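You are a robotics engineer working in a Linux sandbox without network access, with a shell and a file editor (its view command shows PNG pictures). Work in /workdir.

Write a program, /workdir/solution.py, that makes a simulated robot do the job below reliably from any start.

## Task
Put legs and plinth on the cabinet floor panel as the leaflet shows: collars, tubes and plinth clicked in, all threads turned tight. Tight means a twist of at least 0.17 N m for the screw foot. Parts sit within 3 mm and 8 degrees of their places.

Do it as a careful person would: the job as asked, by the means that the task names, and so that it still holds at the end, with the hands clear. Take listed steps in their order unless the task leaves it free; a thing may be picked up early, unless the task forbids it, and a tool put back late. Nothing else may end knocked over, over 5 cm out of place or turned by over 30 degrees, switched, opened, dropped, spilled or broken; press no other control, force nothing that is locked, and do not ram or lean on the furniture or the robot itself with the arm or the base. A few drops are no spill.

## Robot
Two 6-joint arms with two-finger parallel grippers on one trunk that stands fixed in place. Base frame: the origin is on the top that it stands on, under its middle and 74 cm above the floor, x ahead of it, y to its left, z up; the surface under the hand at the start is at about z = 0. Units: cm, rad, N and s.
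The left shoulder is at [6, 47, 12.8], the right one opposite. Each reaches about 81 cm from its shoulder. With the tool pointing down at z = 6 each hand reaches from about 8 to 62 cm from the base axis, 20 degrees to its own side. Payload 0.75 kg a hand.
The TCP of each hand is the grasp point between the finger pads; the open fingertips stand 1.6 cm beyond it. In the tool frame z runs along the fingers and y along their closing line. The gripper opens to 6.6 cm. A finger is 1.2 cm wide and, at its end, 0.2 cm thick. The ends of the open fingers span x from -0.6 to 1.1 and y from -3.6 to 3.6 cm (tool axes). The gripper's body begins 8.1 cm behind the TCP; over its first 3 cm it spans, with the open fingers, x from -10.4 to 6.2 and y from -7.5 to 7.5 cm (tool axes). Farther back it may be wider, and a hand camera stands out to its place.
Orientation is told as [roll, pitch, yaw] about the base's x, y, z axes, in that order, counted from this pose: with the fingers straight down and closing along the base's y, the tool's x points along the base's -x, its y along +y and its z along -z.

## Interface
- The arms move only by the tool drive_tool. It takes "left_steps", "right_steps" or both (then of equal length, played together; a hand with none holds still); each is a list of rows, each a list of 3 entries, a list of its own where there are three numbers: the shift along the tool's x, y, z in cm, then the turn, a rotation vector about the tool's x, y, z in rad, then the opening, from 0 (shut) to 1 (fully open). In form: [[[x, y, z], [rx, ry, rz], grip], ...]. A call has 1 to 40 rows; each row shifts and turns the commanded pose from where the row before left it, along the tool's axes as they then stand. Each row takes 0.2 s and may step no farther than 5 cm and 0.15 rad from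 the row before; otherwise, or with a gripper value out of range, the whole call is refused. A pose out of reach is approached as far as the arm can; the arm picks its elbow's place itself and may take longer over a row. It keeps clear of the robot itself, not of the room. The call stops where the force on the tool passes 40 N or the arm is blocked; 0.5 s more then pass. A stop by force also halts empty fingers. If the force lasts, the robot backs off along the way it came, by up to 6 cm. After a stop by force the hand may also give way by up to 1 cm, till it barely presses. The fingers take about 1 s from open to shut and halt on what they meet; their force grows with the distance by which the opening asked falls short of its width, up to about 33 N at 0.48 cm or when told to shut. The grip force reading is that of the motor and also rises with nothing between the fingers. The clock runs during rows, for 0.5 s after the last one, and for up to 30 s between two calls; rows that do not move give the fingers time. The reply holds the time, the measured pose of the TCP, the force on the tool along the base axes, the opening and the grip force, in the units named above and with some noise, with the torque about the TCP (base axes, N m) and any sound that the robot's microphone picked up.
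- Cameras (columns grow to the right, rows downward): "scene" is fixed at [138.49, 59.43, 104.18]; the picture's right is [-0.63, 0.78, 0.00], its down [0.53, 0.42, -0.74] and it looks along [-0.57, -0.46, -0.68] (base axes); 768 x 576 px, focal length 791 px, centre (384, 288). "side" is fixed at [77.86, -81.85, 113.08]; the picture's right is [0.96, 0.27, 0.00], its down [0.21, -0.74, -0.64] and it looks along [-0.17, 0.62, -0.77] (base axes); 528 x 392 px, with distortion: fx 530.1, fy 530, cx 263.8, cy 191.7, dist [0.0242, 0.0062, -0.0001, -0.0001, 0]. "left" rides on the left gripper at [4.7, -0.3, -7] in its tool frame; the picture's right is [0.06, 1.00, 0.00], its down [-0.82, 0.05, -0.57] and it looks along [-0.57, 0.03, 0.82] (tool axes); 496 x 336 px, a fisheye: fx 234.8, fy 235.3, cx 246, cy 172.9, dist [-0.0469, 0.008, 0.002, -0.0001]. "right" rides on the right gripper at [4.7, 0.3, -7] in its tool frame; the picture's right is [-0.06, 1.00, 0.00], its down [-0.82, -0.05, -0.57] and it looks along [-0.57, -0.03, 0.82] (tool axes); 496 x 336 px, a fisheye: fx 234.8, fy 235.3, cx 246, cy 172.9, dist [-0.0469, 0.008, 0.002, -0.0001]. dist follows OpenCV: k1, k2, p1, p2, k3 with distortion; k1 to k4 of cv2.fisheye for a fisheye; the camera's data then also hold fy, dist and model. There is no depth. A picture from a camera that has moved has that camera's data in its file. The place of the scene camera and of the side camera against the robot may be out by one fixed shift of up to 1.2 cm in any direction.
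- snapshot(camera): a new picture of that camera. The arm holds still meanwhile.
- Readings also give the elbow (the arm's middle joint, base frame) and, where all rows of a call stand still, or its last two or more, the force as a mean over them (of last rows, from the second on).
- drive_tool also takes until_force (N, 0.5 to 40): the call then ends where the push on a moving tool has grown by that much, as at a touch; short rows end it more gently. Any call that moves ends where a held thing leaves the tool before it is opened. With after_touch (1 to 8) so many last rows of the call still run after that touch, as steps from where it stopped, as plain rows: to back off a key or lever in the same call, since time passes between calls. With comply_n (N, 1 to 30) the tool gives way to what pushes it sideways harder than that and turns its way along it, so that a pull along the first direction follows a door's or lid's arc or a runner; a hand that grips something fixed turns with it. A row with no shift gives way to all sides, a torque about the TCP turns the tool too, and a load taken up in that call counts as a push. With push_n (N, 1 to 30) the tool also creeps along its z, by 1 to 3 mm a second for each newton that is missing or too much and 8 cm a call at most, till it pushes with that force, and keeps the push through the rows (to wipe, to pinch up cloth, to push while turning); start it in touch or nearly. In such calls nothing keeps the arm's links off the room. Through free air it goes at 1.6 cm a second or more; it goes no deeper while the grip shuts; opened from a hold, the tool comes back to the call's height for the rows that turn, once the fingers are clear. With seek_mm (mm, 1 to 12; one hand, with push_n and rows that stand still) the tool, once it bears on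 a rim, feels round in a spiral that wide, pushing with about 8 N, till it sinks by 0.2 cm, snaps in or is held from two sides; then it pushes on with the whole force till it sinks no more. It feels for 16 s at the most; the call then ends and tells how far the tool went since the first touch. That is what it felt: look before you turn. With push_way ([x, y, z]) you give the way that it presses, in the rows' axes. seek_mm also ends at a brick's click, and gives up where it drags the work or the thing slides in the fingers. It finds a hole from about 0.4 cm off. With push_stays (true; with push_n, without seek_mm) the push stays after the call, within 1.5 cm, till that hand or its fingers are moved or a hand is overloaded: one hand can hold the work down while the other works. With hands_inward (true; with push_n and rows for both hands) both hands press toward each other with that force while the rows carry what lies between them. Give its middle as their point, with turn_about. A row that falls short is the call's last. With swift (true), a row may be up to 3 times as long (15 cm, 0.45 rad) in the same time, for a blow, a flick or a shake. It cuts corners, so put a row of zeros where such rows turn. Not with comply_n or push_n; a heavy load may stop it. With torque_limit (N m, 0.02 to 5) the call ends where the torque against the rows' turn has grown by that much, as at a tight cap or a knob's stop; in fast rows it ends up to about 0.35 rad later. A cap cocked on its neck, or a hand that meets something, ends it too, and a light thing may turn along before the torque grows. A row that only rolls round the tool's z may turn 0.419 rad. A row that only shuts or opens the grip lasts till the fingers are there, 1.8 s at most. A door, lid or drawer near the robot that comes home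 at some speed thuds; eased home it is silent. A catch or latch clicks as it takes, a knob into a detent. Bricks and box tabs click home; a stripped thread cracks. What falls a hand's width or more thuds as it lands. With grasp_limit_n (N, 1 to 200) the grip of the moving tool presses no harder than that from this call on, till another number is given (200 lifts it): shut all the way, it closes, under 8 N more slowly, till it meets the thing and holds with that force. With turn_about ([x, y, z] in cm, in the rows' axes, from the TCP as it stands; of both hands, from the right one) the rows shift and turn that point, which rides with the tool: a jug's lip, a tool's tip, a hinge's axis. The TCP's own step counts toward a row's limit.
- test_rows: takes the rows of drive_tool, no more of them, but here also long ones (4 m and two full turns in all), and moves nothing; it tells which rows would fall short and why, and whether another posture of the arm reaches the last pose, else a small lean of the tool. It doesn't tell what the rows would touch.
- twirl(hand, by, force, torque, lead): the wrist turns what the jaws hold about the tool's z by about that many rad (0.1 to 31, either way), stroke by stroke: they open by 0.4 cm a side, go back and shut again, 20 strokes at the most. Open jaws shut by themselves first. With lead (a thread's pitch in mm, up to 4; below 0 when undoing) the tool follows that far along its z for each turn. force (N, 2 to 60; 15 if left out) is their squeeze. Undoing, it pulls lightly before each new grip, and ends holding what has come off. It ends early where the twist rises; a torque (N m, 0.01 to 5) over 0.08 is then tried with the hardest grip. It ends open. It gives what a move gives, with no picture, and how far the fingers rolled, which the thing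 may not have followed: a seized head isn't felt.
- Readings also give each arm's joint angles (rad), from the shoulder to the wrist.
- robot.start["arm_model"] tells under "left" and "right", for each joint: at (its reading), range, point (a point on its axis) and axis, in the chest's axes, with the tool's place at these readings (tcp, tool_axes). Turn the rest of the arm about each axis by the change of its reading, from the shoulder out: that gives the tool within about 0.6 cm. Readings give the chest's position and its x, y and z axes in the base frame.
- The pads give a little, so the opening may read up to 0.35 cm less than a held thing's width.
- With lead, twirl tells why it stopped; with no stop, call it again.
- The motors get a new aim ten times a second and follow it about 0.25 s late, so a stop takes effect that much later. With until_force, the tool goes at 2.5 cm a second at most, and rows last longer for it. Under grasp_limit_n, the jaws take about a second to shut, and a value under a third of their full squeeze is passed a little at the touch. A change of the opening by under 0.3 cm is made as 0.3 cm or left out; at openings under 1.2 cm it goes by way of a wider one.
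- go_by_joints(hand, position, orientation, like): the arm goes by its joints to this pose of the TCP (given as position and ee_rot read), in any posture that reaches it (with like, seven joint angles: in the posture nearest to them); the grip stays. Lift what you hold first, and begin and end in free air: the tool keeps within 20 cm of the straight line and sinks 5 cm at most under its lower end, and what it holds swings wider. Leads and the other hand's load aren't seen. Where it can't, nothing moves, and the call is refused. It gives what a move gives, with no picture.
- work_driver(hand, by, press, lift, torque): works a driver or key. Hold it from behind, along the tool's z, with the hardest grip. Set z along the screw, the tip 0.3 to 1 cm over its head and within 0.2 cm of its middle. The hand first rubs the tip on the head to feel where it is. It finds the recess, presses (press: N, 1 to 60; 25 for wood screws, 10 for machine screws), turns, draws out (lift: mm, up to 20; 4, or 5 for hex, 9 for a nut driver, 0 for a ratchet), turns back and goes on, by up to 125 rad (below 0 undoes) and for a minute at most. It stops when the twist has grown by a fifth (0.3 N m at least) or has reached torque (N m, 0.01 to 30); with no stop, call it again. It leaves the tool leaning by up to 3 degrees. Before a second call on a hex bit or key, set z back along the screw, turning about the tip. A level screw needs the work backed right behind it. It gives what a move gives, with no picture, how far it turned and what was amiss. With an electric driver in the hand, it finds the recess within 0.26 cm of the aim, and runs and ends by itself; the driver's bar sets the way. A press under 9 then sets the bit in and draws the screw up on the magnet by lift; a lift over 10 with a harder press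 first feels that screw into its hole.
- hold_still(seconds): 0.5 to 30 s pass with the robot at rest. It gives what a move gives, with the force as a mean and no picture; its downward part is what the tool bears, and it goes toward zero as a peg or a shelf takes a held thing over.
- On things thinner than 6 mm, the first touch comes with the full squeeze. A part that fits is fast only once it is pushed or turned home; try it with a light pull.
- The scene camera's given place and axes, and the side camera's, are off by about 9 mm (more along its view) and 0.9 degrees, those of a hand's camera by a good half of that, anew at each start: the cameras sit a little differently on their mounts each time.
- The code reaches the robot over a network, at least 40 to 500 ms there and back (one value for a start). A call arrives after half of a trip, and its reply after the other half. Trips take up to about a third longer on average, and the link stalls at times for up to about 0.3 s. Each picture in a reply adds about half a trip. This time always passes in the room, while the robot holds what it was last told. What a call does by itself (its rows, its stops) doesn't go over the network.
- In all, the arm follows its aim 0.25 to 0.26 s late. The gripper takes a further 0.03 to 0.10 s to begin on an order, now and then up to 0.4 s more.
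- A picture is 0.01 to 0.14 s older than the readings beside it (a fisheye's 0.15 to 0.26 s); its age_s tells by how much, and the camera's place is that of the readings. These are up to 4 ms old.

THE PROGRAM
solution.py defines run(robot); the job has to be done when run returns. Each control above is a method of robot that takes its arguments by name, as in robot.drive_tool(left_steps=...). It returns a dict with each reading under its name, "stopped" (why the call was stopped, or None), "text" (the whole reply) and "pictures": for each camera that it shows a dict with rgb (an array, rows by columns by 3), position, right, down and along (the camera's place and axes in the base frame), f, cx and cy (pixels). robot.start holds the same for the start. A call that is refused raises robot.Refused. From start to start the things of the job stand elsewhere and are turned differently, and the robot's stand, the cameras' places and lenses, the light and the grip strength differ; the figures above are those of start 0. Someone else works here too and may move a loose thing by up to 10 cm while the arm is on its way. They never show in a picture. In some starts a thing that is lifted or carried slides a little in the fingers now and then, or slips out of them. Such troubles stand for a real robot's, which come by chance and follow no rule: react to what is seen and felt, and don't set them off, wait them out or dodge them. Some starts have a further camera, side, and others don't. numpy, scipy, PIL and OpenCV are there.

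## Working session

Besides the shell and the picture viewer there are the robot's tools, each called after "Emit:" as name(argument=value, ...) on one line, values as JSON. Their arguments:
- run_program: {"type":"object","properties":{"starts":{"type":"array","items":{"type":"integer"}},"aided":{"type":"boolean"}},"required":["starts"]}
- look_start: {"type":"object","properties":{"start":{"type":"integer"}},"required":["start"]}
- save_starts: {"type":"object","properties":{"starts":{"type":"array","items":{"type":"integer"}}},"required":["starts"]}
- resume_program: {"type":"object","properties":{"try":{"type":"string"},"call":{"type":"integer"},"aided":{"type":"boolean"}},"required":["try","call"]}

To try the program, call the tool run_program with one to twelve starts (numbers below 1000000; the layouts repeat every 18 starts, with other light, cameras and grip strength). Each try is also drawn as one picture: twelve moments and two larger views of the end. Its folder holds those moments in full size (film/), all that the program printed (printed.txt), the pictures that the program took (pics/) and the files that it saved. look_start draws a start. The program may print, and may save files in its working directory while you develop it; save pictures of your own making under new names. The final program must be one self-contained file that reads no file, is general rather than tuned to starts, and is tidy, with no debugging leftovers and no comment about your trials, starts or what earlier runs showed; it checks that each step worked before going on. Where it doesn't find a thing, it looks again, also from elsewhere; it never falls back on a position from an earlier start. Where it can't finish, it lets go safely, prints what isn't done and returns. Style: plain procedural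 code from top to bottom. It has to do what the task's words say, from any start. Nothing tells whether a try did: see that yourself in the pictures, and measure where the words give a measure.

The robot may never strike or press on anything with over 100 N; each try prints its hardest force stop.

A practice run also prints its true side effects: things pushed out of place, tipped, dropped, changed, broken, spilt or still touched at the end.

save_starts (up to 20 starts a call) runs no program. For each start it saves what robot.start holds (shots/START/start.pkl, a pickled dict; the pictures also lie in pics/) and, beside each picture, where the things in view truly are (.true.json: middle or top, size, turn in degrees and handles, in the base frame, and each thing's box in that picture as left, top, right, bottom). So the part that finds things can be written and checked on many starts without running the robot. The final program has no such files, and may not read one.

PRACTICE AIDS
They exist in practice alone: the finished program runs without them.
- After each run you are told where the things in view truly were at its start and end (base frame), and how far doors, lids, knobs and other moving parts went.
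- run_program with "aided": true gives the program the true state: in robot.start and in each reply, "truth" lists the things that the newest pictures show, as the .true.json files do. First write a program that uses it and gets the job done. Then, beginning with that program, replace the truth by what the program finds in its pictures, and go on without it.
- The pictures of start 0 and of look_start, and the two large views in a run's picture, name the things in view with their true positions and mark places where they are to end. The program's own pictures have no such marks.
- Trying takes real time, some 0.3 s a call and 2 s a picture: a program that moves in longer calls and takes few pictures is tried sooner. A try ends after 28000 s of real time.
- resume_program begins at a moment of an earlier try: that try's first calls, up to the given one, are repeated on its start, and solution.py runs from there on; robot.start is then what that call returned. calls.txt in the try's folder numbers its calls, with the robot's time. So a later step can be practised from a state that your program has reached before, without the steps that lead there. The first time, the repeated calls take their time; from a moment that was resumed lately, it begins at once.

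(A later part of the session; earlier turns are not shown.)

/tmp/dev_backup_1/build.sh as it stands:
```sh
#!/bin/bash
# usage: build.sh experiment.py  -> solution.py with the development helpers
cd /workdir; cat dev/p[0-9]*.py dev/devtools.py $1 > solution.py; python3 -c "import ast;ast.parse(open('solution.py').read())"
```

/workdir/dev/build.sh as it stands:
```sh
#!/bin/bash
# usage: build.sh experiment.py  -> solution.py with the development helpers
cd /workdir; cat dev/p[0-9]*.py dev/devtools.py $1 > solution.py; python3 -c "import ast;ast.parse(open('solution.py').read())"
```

```bash
cd /workdir; cat dev/p7_plan.py dev/p9_job.py dev/devtools.py dev/e11.py
```

```text
# ---------------------------------------------------------------- choosing how to hold a part

PAD = pose([0.3, 0, 0.8])
GRIP_AT = {"collar": [0, 0, 2.9], "tube": [0, 0, 4.2], "foot": [0, 0, 3.6], "clip": [0, 0, 1.15], "plinth": [-2.2, 0, 5.3]}
GRIP_WIDTH = {"collar": 4.26, "tube": 3.33, "foot": 5.1, "clip": 4.48, "plinth": 1.2}
ROUND = ("collar", "tube", "foot")
# Over the panel's face: where a part's origin meets its seat, and where it ends.
MOUTH = {"collar": 0.0, "tube": 2.36, "clip": 8.54, "foot": 8.54, "plinth": 3.96}
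HOME = {"collar": -1.0, "tube": 0.4, "clip": 2.36, "foot": 5.9, "plinth": 2.7}
SOCKET = np.array([-3.4, 0, 0])
TILTS = np.arange(0, 1.11, 0.1)
AZIMUTHS = np.radians(np.arange(0, 360, 7.5))
FULL_STRETCH = 59.6
EASY = 2.0


def opening(kind):
    return min(FULL_WIDTH, GRIP_WIDTH[kind] + 1.8)


def grasp_poses(kind, where, azimuths, tilts):
    azimuths, tilts = np.broadcast_arrays(azimuths, tilts)
    T = np.tile(pose(put(where, GRIP_AT[kind])), (azimuths.size, 1, 1))
    T[:, :3, :3] = approach(yaw_of(where) + azimuths.ravel(), tilts.ravel())
    return (T @ inv(PAD)).reshape(azimuths.shape + (4, 4))


def least_distance(things, T, points):
    return distance(things, points @ T[:, :3, :3].transpose(0, 2, 1) + T[:, None, :3, 3]).min(1)


def hand_clearance(things, T, width):
    """For tool poses: how far the fingers' blades stay from what stands about, and the rest of the hand from everything."""
    near = [t for t in things if distance([t], T[:, :3, 3]).min() < 16]
    blades = np.vstack([BLADE_POINTS + [0, width / 2, 0], BLADE_POINTS * [1, -1, 1] - [0, width / 2, 0]])
    standing = [t for t in near if t["kind"] not in ("panel", "board") and distance([t], T[:1, :3, 3])[0] < 8]
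    return np.minimum(least_distance(standing, T, blades), least_distance(near, T, hand_points(width, False)))


def grasp_costs(job, arm, part, where, rise=3.0, without=None):
    """How awkward it is to hold a part at a pose, by azimuth from its own x axis and by tilt; the hand must also rise."""
    kind, p = part["kind"], where[:3, 3]
    T = grasp_poses(kind, where, AZIMUTHS[:, None], TILTS)
    spare = FULL_STRETCH - np.maximum(stretch(arm, T), stretch(arm, T + pose(rise * UP) - np.eye(4)))
    swing = wrap(yaw_of(where) + AZIMUTHS[:, None] - bearing(arm, p))
    ok = (spare > 0) & (np.abs(swing) < 1.25)
    if kind == "plinth":
        ok &= np.abs(np.cos(AZIMUTHS[:, None])) < 0.01
    cost = np.full(spare.shape, np.inf)
    if ok.any():
        things = [t for t in obstacles(job, part, without) if np.linalg.norm(t["T"][:2, 3] - p[:2]) > 1 or t["kind"] in ("panel", "board")]
        clear = hand_clearance(things, T[ok], opening(kind))
        if kind == "clip":
            lug = {"kind": "lug", "T": where, "shape": part["shape"][1:]}
            clear = np.minimum(clear, 2 * hand_clearance([lug], T[ok], GRIP_WIDTH[kind]) + 0.6)
        if kind == "plinth":
            clear = np.minimum(clear, least_distance([thing(kind, where)], T[ok], BODY_POINTS))
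        cost[ok] = np.where(clear > 0.3, np.maximum(2.0 - clear, 0) ** 2 + 0.25 * np.maximum(3.0 - spare[ok], 0) ** 2, np.inf)
    return cost + 0.5 * swing ** 2 + 0.6 * (TILTS - 0.25) ** 2


def least_cost(job, part, by_tilt=0.0, without=None):
    return min((grasp_costs(job, arm, part, part["T"], without=without) + by_tilt).min() for arm in job["arms"].values())


def cheapest_carry(arm, part, here, goal, there):
    """The best way to take a part from one pose to another, given the costs of holding it at each."""
    if part["kind"] in ROUND:
        k = (here.min(0) + there.min(0)).argmin()
        i, j = here[:, k].argmin(), there[:, k].argmin()
    else:
        i, k = np.unravel_index((here + there).argmin(), here.shape)
        j = i
    return {"arm": arm, "part": part, "cost": here[i, k] + there[j, k], "tilt": TILTS[k], "goal": goal,
            "from": AZIMUTHS[i], "to": AZIMUTHS[j]}


def cost_of(carry):
    return carry["cost"]


def loose_parts(job, kind=None):
    return [t for t in job["things"] if t["kind"] in GRIP_AT and kind in (None, t["kind"]) and "hole" not in t]


def spots_on_panel(job, part):
    """Poses between the panel's holes where a part can stand apart from the others."""
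    points = np.array([(x, y, 0) for x in np.arange(-7.5, 6, 2.0) for y in np.arange(-9, 6.1, 2.0)])
    P = put(job["panel"]["T"], points[np.linalg.norm(points[:, None] - HOLES, axis=2).min(1) > 5])
    others = [t for t in obstacles(job, part) if t["kind"] not in ("panel", "board")]
    free = np.min([distance(others, P + h * UP) for h in (0.5, 3.5)], 0) > 4.5
    return [pose(p, job["panel"]["T"][:3, :3]) for p in P[free]]


def spots_on_mat(job, part):
    """Poses on the bare mat where a part can stand apart from the others."""
    points = np.array([(x, y, MAT_TOP - PANEL_TOP) for x in np.arange(-16.5, 9, 3.5) for y in np.arange(-36.75, 37, 3.5)])
    P = put(job["board"]["T"], points)
    others = [dict(t, shape=t["shape"][3:]) if t is job["board"] else t for t in obstacles(job, part)]
    free = np.min([distance(others, P + h * UP) for h in (0.5, 3.5)], 0) > 4.5
    return [pose(p, part["T"][:3, :3]) for p in P[free]]


def plan_relay(job, sources, goal, at_goal):
    """The best way to the goal with a stop on the panel, where the part changes hands or is gripped anew."""
    part = sources[0][1]
    best = [{"cost": np.inf}]
    for spot in spots_on_panel(job, part):
        at_spot = {hand: grasp_costs(job, arm, part, spot) for hand, arm in job["arms"].items()}
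        for steps in [0] if part["kind"] in ROUND else range(-12, 13):
            turned = nudged(spot, np.r_[0, 0, 0, 0, 0, steps * AZIMUTHS[1]])
            costs = {hand: np.roll(c, -steps, 0) for hand, c in at_spot.items()}
            first = min((cheapest_carry(arm, p, here, turned, costs[arm["hand"]]) for arm, p, here in sources), key=cost_of)
            second = min((cheapest_carry(arm, first["part"], costs[hand], goal, at_goal[hand])
                          for hand, arm in job["arms"].items()), key=cost_of)
            if first["cost"] + second["cost"] < sum(map(cost_of, best)):
                best = [first, second]
    return best


def plan_clearing(job, parts, by_tilt):
    """The carry that best takes a neighbour out of the way of one of the parts, and the cost of taking that part then."""
    pairs = [(least_cost(job, part, by_tilt, other) + least_cost(job, other), part, other) for part in parts for other in loose_parts(job)
             if other["kind"] not in ("plinth", part["kind"]) and np.linalg.norm(gap(other["T"], part["T"])[:2]) < 14]
    best = {"cost": np.inf, "rank": np.inf}
    if not pairs:
        return best
    _, part, other = min(pairs, key=lambda pair: pair[0])
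    source = other["T"]
    here = {hand: grasp_costs(job, arm, other, source) for hand, arm in job["arms"].items()}
    for spot in spots_on_mat(job, other) + spots_on_panel(job, other)[::3]:
        carry = min((cheapest_carry(arm, other, here[hand], spot, grasp_costs(job, arm, other, spot))
                     for hand, arm in job["arms"].items()), key=cost_of)
        if carry["cost"] < EASY:
            other["T"] = spot
            carry["cost"] += least_cost(job, part, by_tilt)
            carry["rank"] = carry["cost"] + 0.3 * sum(min(least_cost(job, p, by_tilt), 5) for p in parts)
            carry["rank"] += spot[2, 3] > job["panel"]["T"][2, 3] - 0.5
            other["T"] = source
            best = min(best, carry, key=lambda c: c["rank"])
    return best


def next_carry(job, parts, goal):
    """The next carry on the way of one of the parts to the goal; "last" tells whether it ends there."""
    if not parts:
        raise Setback("a part is not to be found")
    kind = parts[0]["kind"]
    at_goal = {hand: grasp_costs(job, arm, parts[0], goal, MOUTH[kind] - HOME[kind] + 1) for hand, arm in job["arms"].items()}
    sources = [(arm, part, grasp_costs(job, arm, part, part["T"])) for arm in job["arms"].values() for part in parts]
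    carries = [min((cheapest_carry(arm, part, here, goal, at_goal[arm["hand"]]) for arm, part, here in sources), key=cost_of)]
    if carries[0]["cost"] > EASY and kind != "plinth":
        carries = min(carries, plan_relay(job, sources, goal, at_goal), key=lambda c: sum(map(cost_of, c)) + len(c))
    carry = dict(carries[0], last=len(carries) == 1)
    if carry["cost"] > EASY:
        clearing = dict(plan_clearing(job, parts, np.min(list(at_goal.values()), (0, 1))), last=False)
        if clearing["cost"] + 1 < carry["cost"]:
            carry = clearing
    if not np.isfinite(carry["cost"]):
        raise Setback(f"no hand can take a {kind} to its place")
    return carry


# ---------------------------------------------------------------- the job

# The leaflet's steps; within a step the holes come in the order that leaves the hands most room.
STEPS = ([("collar", hole) for hole in (3, 2, 1, 0)] + [("tube", hole) for hole in (3, 1, 2, 0)] + [("clip", hole) for hole in (0, 2)]
         + [("foot", hole) for hole in (1, 0, 3, 2)] + [("plinth", 0)])
# Rounds of places over a hand's own half of the board, and tilts, to look from.
LOOKOUTS = [[((-6, 12, 17), 0.45), ((-7, 32, 19), 0.42)], [((-12, 21, 18), 0.6), ((-1, 26, 17), 0.35)], [((-17, 12, 18), 0.2), ((-15, 36, 18), 0.3)]]


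def fixed_cameras(job):
    return [camera for camera in job["robot"].start["pictures"] if camera not in HANDS]


def measure_mounts(job):
    """Find where each hand's camera sits; where the fingers do not stand out from the room, try against another background."""
    for hand, arm in job["arms"].items():
        fits = [fit_mount(picture(job["robot"].start["pictures"][hand]), arm["told_mount"], arm["width"])]
        if fits[0][1] < 0.7:
            park(job, arm)
            fits.append(fit_mount(snapshot(job, hand), arm["told_mount"], arm["width"]))
        arm["mount"] = max(fits, key=lambda f: f[1])[0]
        trace("mount", arm, [round(f[1], 2) for f in fits])


def locate_kit(job):
    """Find the board with the panel and the plinth: by a fixed camera, or else by any camera once the arms are out of the way."""
    for n, camera in enumerate(fixed_cameras(job) * 2 + list(HANDS)):
        if n == len(fixed_cameras(job)):
            for arm in job["arms"].values():
                park(job, arm)
        things = find_kit(snapshot(job, camera))
        if things:
            job["things"], (job["panel"], job["board"], job["plinth"]) = things, things
            job["panel"]["spread"], job["plinth"]["spread"], job["panel_at_first"] = level(0.2, 0.01), level(0.2, 0.005), things[0]["T"]
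            job["kept_clear"] = [{"kind": "leaflet", "T": job["board"]["T"], "shape": LEAFLET_ROOM}]
            return
    raise Setback("the panel is not to be seen")


def look_over(job, arm, lookouts):
    """The views of a hand's camera from some places over its half of the board."""
    board, views = job["board"]["T"], []
    side = np.sign(put(inv(board), arm["model"]["points"][1])[1])
    make_way(job, arm)
    arm["grip"] = 1.0
    for place, tilt in lookouts:
        p = put(board, np.array(place) * [1, side, 1])
        travel(job, arm, above(arm, pose(p, approach(bearing(arm, p), tilt)), 0), 3)
        try:
            views.append(look(job, arm))
        except Setback as trouble:
            print(f"Looking from elsewhere, as {trouble}.")
    park(job, arm)
    return views


def survey(job):
    """Find all loose parts afresh, from more and more places for as long as one is missing."""
    job["things"] = [t for t in job["things"] if t["kind"] not in KIT or "hole" in t]
    job["panel"]["spread"] = level(1.0, 0.04)
    views = []
    for lookouts in LOOKOUTS:
        look_from_afar(job, "scene")
        views += [view for arm in job["arms"].values() for view in look_over(job, arm, lookouts)]
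        views += [look_from_afar(job, camera) for camera in fixed_cameras(job)[:1 if lookouts is LOOKOUTS[0] else None]]
        find_parts(job, views)
        if not any(missing(job, kind) for kind in KIT):
            return


def get_clear(job):
    """Put back what a hand still holds, and take both hands up and away."""
    for arm in job["arms"].values():
        if arm["parked"]:
            continue
        if arm["held"] is not None and arm["width"] > 0.6:
            try:
                rise(job, arm, max(1, job["panel"]["T"][2, 3] + 11 - arm["held"]["T"][2, 3]) if arm["held"]["kind"] != "plinth" else 3)
                set_down(job, arm["way_back"])
            except Setback as trouble:
                print(f"Letting go here, as {trouble}.")
        if arm["held"] is not None:
            arm["held"]["held"], arm["held"] = False, None
        if arm["grip"] == 0 and arm["width"] > 0.6:
            set_grip(job, arm, arm["width"] + 1.8)
        rise(job, arm, max(1, 17 - tool_pose(arm)[2, 3]))
        park(job, arm)


def is_done(job, kind, hole):
    part = part_in(job, kind, hole)
    return part is not None and (kind != "foot" or "tight" in part)


def do_step(job, kind, hole):
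    """Carry out one step; after a setback, get clear, look at everything again and have another go."""
    for attempt in range(5):
        try:
            if attempt:
                get_clear(job)
            if attempt or not known_parts(job):
                survey(job)
            if part_in(job, kind, hole) is None:
                trace("step", None, job, f"{kind}{hole}")
                fit_part(job, kind, hole)
            if kind == "foot":
                screw_down(job, part_in(job, kind, hole))
            return
        except (Setback, job["robot"].Refused) as trouble:
            print(f"Setback: {trouble}.")
    raise Setback(f"a {kind} could not be fitted")


def run(robot):
    job = {"robot": robot, "snaps": 0, "things": [], "kept_clear": [], "arms": {hand: new_arm(robot.start, hand) for hand in HANDS}}
    try:
        locate_kit(job)
        measure_mounts(job)
        for kind, hole in STEPS:
            do_step(job, kind, hole)
    except Setback as trouble:
        print(f"Stopping, as {trouble}.")
    get_clear(job)
    undone = [kind if kind == "plinth" else f"{kind} {hole + 1}" for kind, hole in STEPS if not is_done(job, kind, hole)]
    print("Not done: " + ", ".join(undone) + "." if undone else "Legs and plinth are fitted.")

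# ---- development only
import pickle, os, time
np.set_printoptions(precision=2, suppress=True, linewidth=200)
import builtins
def print(*a):
    with open("log.txt", "a") as f: builtins.print(*a, file=f)
LOG = {"checkpoints": True, "n": 0, "t": 0, "verbose": 1, "calls": 0}
def overlay(pic,C,things,used=None,s=2):
    im=cv2.resize((255*(pic['rgb'][...,::-1]/255.)**.75).astype('u1'),None,fx=s,fy=s,interpolation=cv2.INTER_CUBIC).copy()
    used=[k for k,t in enumerate(things) if t['kind']!='finger'] if used is None else used
    e=visible_edges(pic,C,things,used)
    if len(e['uv'])==0: return im
    off,f=find_edges(pic,e,2)
    for uv,o,ff in zip(e['uv'],off,f):
        cv2.rectangle(im,tuple(np.floor((uv+.5)*s-.5).astype(int)),tuple(np.floor((uv+.5)*s+.5).astype(int)),(0,255,0) if ff and abs(o)<1 else (0,0,255),-1)
    return im
def sixs(g): return f"{g[:3]} {np.round(np.degrees(g[3:]),1)}"
def trace(what, arm, *a):
    if what in ("look", "refit"):
        pic, C, things, seen, g = a
        LOG["n"] += 1
        os.makedirs("ov", exist_ok=True)
        cv2.imwrite(f"ov/{LOG['n']:03d}_{what}.jpg", overlay(pic, C, things))
        pickle.dump(({k: v for k, v in pic.items() if k != "image"}, C, [{k: v for k, v in t.items() if k != "shape"} for t in things],
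                     {k: v for k, v in arm.items() if k != "held"} if arm else None), open(f"ov/{LOG['n']:03d}.pkl", "wb"))
        print(f"  {what} #{LOG['n']} t={LOG['t']} seen {seen.sum(0).round()} change {sixs(g)} gain {pic['gain'].mean():.2f}")
    elif what == "drive":
        r = a[0]; LOG["t"] = r["t"]
        extra = [l for l in r["text"].split("\n") if not l.startswith(("left_", "right_", "chest", "t:", "left joints", "right joints", "stop"))]
        if extra or r["stopped"] or LOG["verbose"] > 1:
            print("  drive t", r["t"], tool_pose(arm)[:3, 3], "F", r[arm["hand"] + "_ft_force"], "w", arm["width"], (r["stopped"] or "")[:90], extra)
    elif what == "checkpoint":
        if LOG.get("checkpoints") and a[1].endswith("_0"):
            a[0]["carry"] = a[2]; checkpoint(a[0], a[1])
    elif what == "carry":
        c = a[0]; print(f"CARRY t={LOG['t']}", arm["hand"], c["part"]["kind"], c["part"]["T"][:3, 3], "->", c["goal"][:3, 3], {k: round(float(c[k]), 2) for k in ("cost", "tilt", "from", "to")})
    elif what == "trim":
        if LOG["verbose"]: print("    trim", sixs(a[0]))
    elif what == "step":
        checkpoint(a[0], "before_" + a[1])
    else:
        print(" ", what, *a)
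def true_world():
    K=pose([59.2,5.5,2.7])
    w=[thing('panel',K),thing('board',K)]
    for p in [(66.7,-20.5),(58.9,-29.5),(51.1,-20.5),(43.3,-29.5)]: w.append(thing('collar',pose([*p,.9])))
    for p in [(66.7,-29.5),(58.9,-20.5),(51.1,-29.5),(43.3,-20.5)]: w.append(thing('tube',pose([*p,.9])))
    for p in [(52.5,31.7),(43.8,31.7),(52.5,40.7),(43.8,40.7)]: w.append(thing('foot',pose([*p,.9])))
    for p in [(64.5,31.7),(64.5,40.7)]: w.append(thing('clip',pose([*p,.9])))
    w.append(thing('plinth',pose([44.1,5.5,3.6])))
    return w
def truth(job, kind=None, cam="scene"):
    r = job["robot"].snapshot(camera=cam)
    for t in r.get("truth", []):
        if kind is None or kind in t["name"]: print("   TRUTH", t["name"], t["centre"], "yaw", t["yaw"], "tilt", t["tilt"])
def checkpoint(job, name):
    r = job["robot"].hold_still(seconds=0.5); note(job, r)
    while os.path.exists(f"cp_{name}.pkl"): name += "x"
    pickle.dump({k: v for k, v in job.items() if k != "robot"}, open(f"cp_{name}.pkl", "wb"))
    print("CHECKPOINT", name, "t", r["t"])
def restore(robot, path):
    job = pickle.load(open(path, "rb")); job["robot"] = robot
    for t in job["things"]: t["shape"] = SHAPES[t["kind"]]; t["T"] = frame(t["T"][:3, 3], t["T"][:3, :3].T)
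    note(job, robot.start)
    return job

def dev_job(robot):
    job = {"robot": robot, "snaps": 0, "arms": {h: new_arm(robot.start, h) for h in HANDS}, "things": true_world()}
    K = job["things"][0]["T"]
    job["kept_clear"] = [{"kind": "leaflet", "T": K, "shape": [box((-55, x), (-26, 26), (-3, z), ROOM) for x, z in ((-24.5, 6), (-30, 15), (-36, 24))]}]
    for arm in job["arms"].values():
        arm["mount"], share = fit_mount(picture(robot.start["pictures"][arm["hand"]]), arm["mount"], arm["width"])
    return job
def warm_up(job):
    job["panel"], job["board"] = job["things"][:2]
    for hand, s in (("left", 1), ("right", -1)):
        arm = job["arms"][hand]
        for p, t in (([52, 14 * s, 18], .5), ([44, 5.5 + 28 * s, 22], 0.1)):
            travel(job, arm, pose(p, approach(bearing(arm, p), t)), 2); look(job, arm)
        park(job, arm)
    for t in job["things"]:
        if t["kind"] != "board": t["spread"] = level(0.15, 1e-3 if t["kind"] in ROUND else 0.01)
NAMES = {"collar": ("leg collar", 1.68), "tube": ("leg tube", 4.07), "foot": ("screw foot", 2.0), "clip": ("plinth clip", .8)}
def survey_by_truth(job):
    seen = job["robot"].snapshot(camera="scene")["truth"]
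    for kind, (name, h) in NAMES.items():
        true = [t for t in seen if t["name"] == name]
        mine = [t for t in job["things"] if t["kind"] == kind]
        def mid(m): return put(m["T"], [-1.0 * (kind == "clip"), 0, h])
        while true and mine:
            t, m = min(((t, m) for t in true for m in mine), key=lambda p: np.linalg.norm(mid(p[1]) - p[0]["centre"]))
            true = [x for x in true if x is not t]; mine = [x for x in mine if x is not m]
            d = np.array(t["centre"]) - mid(m)
            if np.linalg.norm(d) > .6 or t["tilt"] > 8:
                print("   MOVED", kind, mid(m), t["centre"], "yaw", t["yaw"], "tilt", t["tilt"])
                if t["tilt"] > 8: return False
                if "hole" not in m:
                    m["T"] = pose(np.array(t["centre"]) - [-1.0 * (kind == "clip"), 0, h]); m["spread"] = level(.3, 1e-3 if kind in ROUND else .1)
    return True
def dev_recover(job):
    for arm in job["arms"].values():
        if arm["parked"]: continue
        print("   recover: width", arm["width"], "at", tool_pose(arm)[:3, 3])
        if arm["held"] is not None:
            arm["held"]["held"] = False; arm["held"] = None
        set_grip(job, arm, max(arm["width"] + 1.5, 5)); rise(job, arm, 6); park(job, arm)
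    return survey_by_truth(job)
_clear = get_clear
def get_clear(job):
    truth_moved(job); _clear(job)
def truth_moved(job):
    r = job["robot"].snapshot(camera="scene")
    LOG["n"] += 1; cv2.imwrite(f"ov/{LOG['n']:03d}_setback.jpg", r["pictures"]["scene"]["rgb"][..., ::-1])
    print("   TRUTH", "; ".join(f"{t['name'].split()[-1]} {t['centre']} y{t['yaw']:.0f}" + (f" TILT {t['tilt']}" if t["tilt"] else "") for t in r.get("truth", [])))
_let_go = let_go
def let_go(job, arm):
    if arm["held"]["kind"] == "plinth" and arm["held"]["T"][2, 3] > 5:
        q = arm["q"]; rise(job, arm, 1.2); truth(job, "plinth"); follow(job, arm, [q], 1); bear_down(job, arm, q, arm["held"]["T"][:3, 3], 5); truth(job, "plinth")
    _let_go(job, arm)
```

```bash
cd /workdir; cat dev/p8_steps.py; cat dev/summ.py dev/cp.sh dev/sub.py dev/off.py dev/mont.py
```

```text
# ---------------------------------------------------------------- taking and setting down

# Where a part is tried on its seat in turn: away from the shoulder, and across.
PECKS = 0.22 * np.array([(0, 0, 0), (-1, 0, 0), (1, 0, 0), (0, 1, 0), (0, -1, 0), (0, 0, 0), (-1.8, 0, 0), (-1, 1, 0), (-1, -1, 0), (1, 1, 0), (1, -1, 0)])


def above(arm, T, height):
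    """T raised by a height, and drawn toward the shoulder as far as the arm's reach asks for."""
    T = shifted(T, height * UP)
    a = bearing(arm, T[:3, 3])
    return shifted(T, -max(0, stretch(arm, T) - FULL_STRETCH) * 1.1 * np.array([np.cos(a), np.sin(a), 0]))


def rise(job, arm, height):
    follow(job, arm, line_to(arm, above(arm, tool_pose(arm), height)))


def park(job, arm):
    p = arm["model"]["points"][1] * [1, 0.78, 0] + [35, 0, 24]
    travel(job, arm, pose(p, approach(bearing(arm, p), 0)), 0)
    arm["parked"] = True


def make_way(job, arm):
    for other in job["arms"].values():
        if other is not arm and not other["parked"]:
            park(job, other)
    arm["parked"] = False


def look_for(job, arm, part):
    if not shows(look(job, arm), part):
        raise Setback(f"a {part['kind']} is not where it was seen")


def grips(arm, kind):
    return abs(arm["width"] - GRIP_WIDTH[kind] + 0.1) < 0.4


def check_hold(arm):
    if arm["width"] < 0.6:
        raise Setback(f"a {arm['held']['kind']} has slipped out of the {arm['hand']} hand")


def take(job, carry):
    """Come down on a part with open fingers, grip it and lift it."""
    arm, part, azimuth, tilt = carry["arm"], carry["part"], carry["from"], carry["tilt"]
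    kind = part["kind"]
    make_way(job, arm)
    arm["grip"] = opening(kind) / FULL_WIDTH
    travel(job, arm, above(arm, grasp_poses(kind, part["T"], azimuth, tilt), 6))
    look_for(job, arm, part)
    for height in (3, 0):
        follow(job, arm, line_to(arm, above(arm, grasp_poses(kind, part["T"], azimuth, tilt), height)), 1)
        look_for(job, arm, part)
    trim(job, arm, PAD, grasp_poses(kind, part["T"], azimuth, tilt) @ PAD, np.array([0.2, 0.2, 0.2, 0.025, 0.025, 0.04]))
    set_grip(job, arm, 0, 1, grasp_limit_n=200)
    if not grips(arm, kind):
        raise Setback(f"the {arm['hand']} hand has no proper hold of a {kind}")
    arm["held"], arm["in_hand"], part["held"] = part, centred(kind, inv(tool_pose(arm)) @ part["T"]), True
    arm["way_back"] = dict(carry, goal=part["T"], to=azimuth)
    trace("took", arm, kind, arm["width"], part["seen"], arm["in_hand"][:3, 3])
    rise(job, arm, 4)
    check_hold(arm)


def let_go(job, arm):
    part = arm["held"]
    bear_down(job, arm, arm["q"], part["T"][:3, 3], 0, 0)
    arm["held"], part["held"] = None, False
    set_grip(job, arm, opening(part["kind"]))


def turned_to_suit(carry, goal):
    """The goal of a round part turned about its axis, so that the hand gets there from the planned side."""
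    if carry["part"]["kind"] not in ROUND:
        return goal
    along = inv(carry["arm"]["in_hand"])[:3, 1]
    return pose(goal[:3, 3], rot(UP * (yaw_of(goal) + carry["to"] + np.pi / 2 - np.arctan2(along[1], along[0]))))


def bring_over(job, carry, goal, height):
    """Bring the held part to a height over a pose, and look at it there."""
    arm = carry["arm"]
    travel(job, arm, above(arm, turned_to_suit(carry, goal) @ inv(arm["in_hand"]), height))
    check_hold(arm)
    look_at_held(job, arm)


def land(job, arm, goal, allowed, depth):
    """Line the held part up over a pose and lower it by the shoulder, to a depth under it if nothing is in the way."""
    follow(job, arm, line_to(arm, shifted(goal @ inv(arm["in_hand"]), 0.8 * UP)), 1)
    trim(job, arm, arm["in_hand"], goal, allowed, True)
    weight, friction = slack(arm, arm["q"])
    aim = arm["aim"].copy()
    aim[1] = (lowered_to(arm, arm["in_hand"], goal[2, 3] - depth) + weight + friction)[1] + 0.005
    arm["way"][1] = 1
    drive(job, arm, [aim], 1, 0.2)
    trace("landed", arm, arm["held"]["kind"], gap(arm["held"]["T"], goal))
    check_hold(arm)


def set_down(job, carry):
    """Stand the held part on a free spot."""
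    arm, part = carry["arm"], carry["part"]
    bring_over(job, carry, carry["goal"], 3)
    goal = turned_to_suit(carry, carry["goal"])
    land(job, arm, goal, np.array([0.4, 0.4, 0.4, 0.025, 0.025, 0.05]), 0.3)
    for _ in range(2):
        if part["T"][2, 3] > goal[2, 3] + 0.2:
            drive(job, arm, [arm["aim"] + 0.01 * SHOULDER], 2)
    let_go(job, arm)
    part["T"] = pose(np.r_[part["T"][:2, 3], goal[2, 3]], rot(UP * yaw_of(part["T"])))
    part["spread"] = level(0.3, 1e-3 if part["kind"] in ROUND else 0.04)
    rise(job, arm, 4)


# ---------------------------------------------------------------- putting parts in their seats

def seat(job, kind, hole, height=None):
    """Where a part belongs, or that pose at another height over the panel."""
    panel = job["panel"]["T"]
    height = HOME[kind] if height is None else height
    if kind != "plinth":
        return panel @ pose(HOLES[hole] + height * UP)
    a, b = (put(inv(panel) @ part_in(job, "clip", h)["T"], SOCKET) for h in (0, 2))
    return panel @ pose(np.r_[(a + b)[:2] / 2, height], rot(UP * np.arctan2(a[0] - b[0], b[1] - a[1])))


def part_in(job, kind, hole):
    return next((t for t in job["things"] if t["kind"] == kind and t.get("hole") == hole), None)


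def unsettle_panel(job):
    job["panel"]["spread"] = job["panel"]["spread"] + level(0.25, 0.015)


def press_home(job, arm, goal, clicks):
    """Press the held part down harder and harder, till the job's count of clicks has passed `clicks`.

    The elbow's aim is eased so that the force that is read stays upright."""
    hand = arm["hand"]
    reply = bear_down(job, arm, solve(arm, goal @ inv(arm["in_hand"])), goal[:3, 3], 4, 2)
    out = np.array([np.cos(bearing(arm, goal[:3, 3])), np.sin(bearing(arm, goal[:3, 3])), 0])
    for force in (9, 14, 19, 23, 26, 29, 31, 33, 35, 36, 37, 37, 37):
        if job["snaps"] > clicks or reply["stopped"]:
            break
        read = np.array(reply[hand + "_mean force"])
        trace("press", arm, gap(arm["held"]["T"], goal)[:3], read)
        J = slopes_at(arm, arm["q"], arm["in_hand"])[1]
        torque = -J[2] * np.clip(force - read[2], -3, 7) + 0.7 * (out @ J[:3]) * (read @ out) * [0, 1, 1, 0, 0, 0]
        reply = drive(job, arm, [arm["aim"] + torque / 100 / STIFFNESS], 3)
    trace("pressed", arm, job["snaps"] - clicks, gap(arm["held"]["T"], goal)[:3], reply.get(hand + "_mean force"))


def put_in(job, carry, hole):
    """Lead the held part into its seat, peck by peck, and take it as far down as it goes."""
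    arm, part = carry["arm"], carry["part"]
    kind = part["kind"]
    allowed = np.array([0.08, 0.08, 0.08, 0.02, 0.02, 0.1 if kind in ROUND else 0.015])
    if kind == "plinth":
        allowed[3:] = 0.01, 0.02, 0.004
    clicks = job["snaps"]
    for n, peck in enumerate(PECKS):
        bring_over(job, carry, seat(job, kind, hole, MOUTH[kind]), 2 if n else 3)
        trace("checkpoint", arm, job, f"{kind}{hole}_{n}", carry)
        entry = turned_to_suit(carry, seat(job, kind, hole, MOUTH[kind]))
        land(job, arm, shifted(entry, rot(UP * bearing(arm, entry[:3, 3])) @ peck), allowed, 0.6)
        unsettle_panel(job)
        for _ in range(2):
            if part["T"][2, 3] > entry[2, 3] - 0.45:
                reply = drive(job, arm, [arm["aim"] - 0.04 * slopes_at(arm, arm["q"], arm["in_hand"])[1][2] / STIFFNESS], 2)
                trace("pushed", arm, gap(part["T"], entry), reply[arm["hand"] + "_ft_force"])
        if part["T"][2, 3] < entry[2, 3] - 0.42:
            goal = turned_to_suit(carry, seat(job, kind, hole, HOME[kind] + THREAD * (kind == "foot")))
            follow(job, arm, line_to(arm, goal @ inv(arm["in_hand"]), 0.5), 1)
            trace("lowered", arm, gap(part["T"], goal))
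            if kind in ("clip", "foot"):
                bear_down(job, arm, solve(arm, goal @ inv(arm["in_hand"])), goal[:3, 3], 2)
                trace("lowered", arm, gap(part["T"], goal))
                if part["T"][2, 3] < goal[2, 3] + 0.35:
                    return goal
            else:
                press_home(job, arm, goal, clicks)
                bear_down(job, arm, arm["q"], goal[:3, 3], 0)
        if job["snaps"] > clicks and kind not in ("clip", "foot"):
            return turned_to_suit(carry, seat(job, kind, hole))
        bear_down(job, arm, arm["q"], entry[:3, 3], 0, 0)
        rise(job, arm, entry[2, 3] + 1.5 - part["T"][2, 3])
    raise Setback(f"a {kind} does not go into its seat")


def straighten_clip(job, arm, hole):
    """Turn the held clip on its tube till its lug points at the plinth's edge."""
    clip = arm["held"]
    for _ in range(3):
        look_at_held(job, arm)
        off = wrap(yaw_of(job["panel"]["T"]) - yaw_of(clip["T"]))
        trace("clip off", arm, np.degrees(off), gap(clip["T"], seat(job, "clip", hole)))
        if abs(off) < 0.012:
            break
        trim(job, arm, arm["in_hand"], nudged(clip["T"], np.r_[0, 0, 0, UP * off]), np.array([0.1, 0.1, 0.1, 0.02, 0.02, 0.006]), tries=3)


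def fit_part(job, kind, hole):
    """Bring a loose part of a kind to a hole's leg, by as many carries as it takes, and leave it in its seat."""
    for _ in range(6):
        carry = next_carry(job, loose_parts(job, kind), seat(job, kind, hole))
        arm, part = carry["arm"], carry["part"]
        trace("carry", arm, carry)
        take(job, carry)
        if not carry["last"]:
            set_down(job, carry)
            continue
        goal = put_in(job, carry, hole)
        if kind == "clip":
            straighten_clip(job, arm, hole)
        let_go(job, arm)
        part["T"], part["hole"] = pose(seat(job, kind, hole)[:3, 3] * [1, 1, 0] + goal[2, 3] * UP, rot(UP * yaw_of(part["T"]))), hole
        if kind == "clip":
            refit(look(job, arm), part, covariance([0.03, 0.03, 0.1], [1e-3, 1e-3, 0.05]))
            trace("clip is", arm, gap(part["T"], seat(job, "clip", hole)))
        return rise(job, arm, 4 + (MOUTH[kind] - HOME[kind]) * (kind == "clip"))
    raise Setback(f"a {kind} does not get to its place")


# ---------------------------------------------------------------- screwing a foot down

THREAD = 0.9
PITCH = 0.3
TIGHT = 0.23
LIGHT_SQUEEZE = 6
TIGHT_SQUEEZES = (14, 14, 14, 17, 17, 20, 23)


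def plan_strokes(job, foot):
    """The arm, the tilt and the azimuths, falling, of the longest stroke round a foot that stays clear and within reach."""
    options = []
    for arm in job["arms"].values():
        cost = np.maximum(grasp_costs(job, arm, foot, foot["T"], 0), grasp_costs(job, arm, foot, shifted(foot["T"], -THREAD * UP), 0))
        first = int(round((bearing(arm, foot["T"][:3, 3]) - yaw_of(foot["T"])) / AZIMUTHS[1])) + 8
        order = np.arange(first, first - 17, -1)
        for tilt, costs in zip(TILTS, cost[order % len(AZIMUTHS)].T):
            options += [(b - a - 1.5 * costs[a:b].max(), arm, tilt, order[a:b] * AZIMUTHS[1])
                        for a in range(14) for b in range(a + 4, 18) if costs[a:b].max() < 2.6]
    if not options:
        raise Setback("no hand can turn a foot")
    return max(options, key=lambda o: o[0])[1:]


def turn(job, arm, poses, squeezes):
    """Make a stroke through the tool's poses with each squeeze, from and back to their middle; no squeeze is an idle stroke.

    Returns the twist that was read at the end of each."""
    middle, qs, twists = len(poses) // 2, [arm["q"]] * len(poses), []
    for order in (range(middle, -1, -1), range(middle, len(poses))):
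        q = arm["q"]
        for i in order:
            qs[i] = q = solve(arm, poses[i], q)
    back = [arm["q"]] + qs[middle::-1]
    for squeeze in squeezes:
        rows = swing(arm, back, 1.0) + swing(arm, qs, float(squeeze == 0))
        reply = play(job, arm, rows + rows_through(arm, [], 1), grasp_limit_n=max(squeeze, 1))
        trace("stroke", arm, squeeze, arm["width"], reply[arm["hand"] + "_moment"], gap(poses[-1], tool_pose(arm))[:3])
        if reply["stopped"] or (squeeze and not grips(arm, "foot")):
            raise Setback("the fingers have no hold of a foot")
        twists.append(reply[arm["hand"] + "_moment"][2])
        back = qs[::-1]
    play(job, arm, swing(arm, qs[middle:][::-1], 1.0) + rows_through(arm, [], 1))
    return twists


def swing(arm, qs, grip):
    """The rows that set the grip and then go through the given joint angles."""
    arm["grip"] = grip
    return rows_through(arm, [], 1) + rows_through(arm, leading_aims(arm, qs), 0, 1.3)


def stroke_poses(job, foot, azimuths, tilt, lower):
    """The tool's poses round a foot, drawn a little toward where its leg first stood, so that the panel does not creep."""
    pull = (put(job["panel_at_first"], HOLES[foot["hole"]]) - foot["T"][:3, 3]) * [1, 1, 0]
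    pull *= min(1, 0.35 / (np.linalg.norm(pull) + 1e-9))
    return grasp_poses("foot", shifted(foot["T"], pull - (0.15 + lower) * UP), azimuths, tilt)


def height_left(job, arm, foot, fall=0.0):
    """Look at a foot in its tube, which may have sunk by about `fall`: how far it still has to go down."""
    unsettle_panel(job)
    foot["T"] = shifted(foot["T"], -0.7 * fall * UP)
    refit(look(job, arm), foot, covariance([0.03, 0.03, 0.25], 1e-3), (14, 9, 6, 4, 3, 2, 2))
    home = seat(job, "foot", foot["hole"])[:3, 3]
    foot["T"] = pose(np.r_[home[:2], foot["T"][2, 3]], foot["T"][:3, :3])
    trace("height", arm, round(foot["T"][2, 3] - home[2], 3), "panel", job["panel"]["T"][:2, 3] - job["panel_at_first"][:2, 3], round(np.degrees(yaw_of(job["panel"]["T"]) - yaw_of(job["panel_at_first"])), 1))
    return foot["T"][2, 3] - home[2]


def screw_down(job, foot):
    """Run a foot down its thread with a light squeeze, then tighten it by short strokes under which the fingers slip."""
    arm, tilt, azimuths = plan_strokes(job, foot)
    trace("strokes", arm, arm["hand"], tilt, wrap(azimuths[[0, -1]] + yaw_of(foot["T"])))
    middle = len(azimuths) // 2
    make_way(job, arm)
    arm["grip"] = 1.0
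    travel(job, arm, above(arm, grasp_poses("foot", foot["T"], azimuths[middle], tilt), 3))
    height = height_left(job, arm, foot)
    follow(job, arm, line_to(arm, stroke_poses(job, foot, azimuths[middle], tilt, 0)))
    fall = PITCH * (azimuths[0] - azimuths[-1]) / (2 * np.pi)
    for _ in range(12):
        if height < 0.05:
            break
        count = int(min(height, 0.2) / fall) + 1
        turn(job, arm, stroke_poses(job, foot, azimuths, tilt, count * fall / 2), [LIGHT_SQUEEZE] * count)
        before, height = height, height_left(job, arm, foot, min(count * fall, height))
        if height < 0.25 and before - height < 0.3 * count * fall:
            break
    short = azimuths[max(middle - 3, 0):middle + 3]
    for squeeze in TIGHT_SQUEEZES:
        idle, *twists = turn(job, arm, stroke_poses(job, foot, short, tilt, 0), [0, squeeze, squeeze])
        height = height_left(job, arm, foot)
        trace("tight", arm, squeeze, np.array(twists) - idle)
        if min(twists) - idle > TIGHT and height < 0.25:
            foot["tight"] = True
            return rise(job, arm, 4)
    raise Setback("a foot does not get tight")
import sys,re,os
for d in sys.argv[1:]:
    f=d+'/log.txt' if os.path.exists(d+'/log.txt') else d+'/printed.txt'
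    print('==',d); line=''
    for l in open(f):
        l=l.rstrip()
        if l.startswith('CARRY'):
            if line: print(line)
            m=re.match(r'CARRY t=(\S+) (\w+) (\w+) \[(.*?)\] -> \[(.*?)\].*tilt\': ([\d.]+)',l)
            line=f"{float(m[1]):5.0f} {m[2][0]} {m[3]:6s} ->({','.join(f'{float(x):.0f}' for x in m[5].split()[:2])}) t{m[6]}"
        elif l.startswith('  took'): line+=' w'+l.split()[2]
        elif l.startswith('  landed'):
            v=[float(x) for x in l.split('[')[1].strip(']').split()]; line+=f' L({v[0]*10:.1f},{v[1]*10:.1f},{v[2]*10:.0f})'
        elif l.startswith('  pressed'):
            m=re.findall(r'\[(.*?)\]',l); line+=' P'+l.split()[1]+':'+(m[-1].split(',')[-1].strip()[:4] if len(m)>1 else '?')
        elif l.startswith('  refit'):
            v=[float(x) for x in re.findall(r'\[(.*?)\]',l)[1].split()]; w=[float(x) for x in re.findall(r'\[(.*?)\]',l)[2].split()]
            if max(map(abs,v))>.25 or max(map(abs,w))>2: line+=f' SLID{v}{w}'
        elif l.startswith('SETBACK') or 'MOVED' in l: line+=' !!'+l.strip()
        elif 'stopped in' in l: line+=' STOP'
        elif 'heard' in l and 'snap' not in l: line+=' '+l[l.index('heard'):]
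    print(line)
#!/bin/bash
# cp.sh run name -> call number of that checkpoint
f=runs/$1/log.txt; [ -f $f ] || f=runs/$1/printed.txt
for t in $(grep "CHECKPOINT $2 " $f | awk '{print $4}'); do grep " $t s hold_still" runs/$1/calls.txt; done
def sub(p, pairs):
    p='/workdir/dev/'+p
    s=open(p).read()
    for a,b in pairs:
        assert s.count(a)==1,(p,a,s.count(a))
        s=s.replace(a,b)
    open(p,'w').write(s)
import sys,glob
exec(''.join(open(f).read() for f in sorted(glob.glob('/workdir/dev/p[0-9]*.py'))+['/workdir/dev/devtools.py']))
print=builtins.print
sys.path.insert(0,'/workdir/dev')
from mont import mont
def trace(*a): pass
def load(run,n):
    pic,C,things,arm=pickle.load(open(f'/workdir/runs/{run}/ov/{n:03d}.pkl','rb'))
    for k,t in enumerate(things):
        t['shape']=SHAPES[t['kind']] if t['kind']!='finger' else FINGERS[-1 if k==len(things)-2 else 1]
    return picture(pic),C,things,arm
import sys, cv2, numpy as np
def mont(ims,cols,out='/tmp/a.png',scale=1.0,labels=None):
    ims=[cv2.imread(i) if isinstance(i,str) else i for i in ims]
    ims=[cv2.resize(i,None,fx=scale,fy=scale,interpolation=cv2.INTER_CUBIC if scale>1 else cv2.INTER_AREA) for i in ims]
    h=max(i.shape[0] for i in ims); w=max(i.shape[1] for i in ims)
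    rows=-(-len(ims)//cols); M=np.zeros((rows*h,cols*w,3),'u1')
    for k,i in enumerate(ims):
        M[k//cols*h:k//cols*h+i.shape[0],k%cols*w:k%cols*w+i.shape[1]]=i
        if labels: cv2.putText(M,str(labels[k]),(k%cols*w+3,k//cols*h+14),0,.5,(0,255,255),1)
    cv2.imwrite(out,M)
if __name__=='__main__':
    f=sys.argv[3:]
    mont(f,int(sys.argv[1]),scale=float(sys.argv[2]),labels=[x.split('/')[-1][:-4] for x in f])
```

```bash
cd /workdir; sed -i "s/l.startswith('SETBACK')/l.startswith(('Setback','Stopping','Not done','Legs and','Letting','Looking'))/" dev/summ.py; dev/build.sh dev/e11.py; python3 -m pyflakes solution.py 2>/dev/null | head
```

```text
(no output)
```

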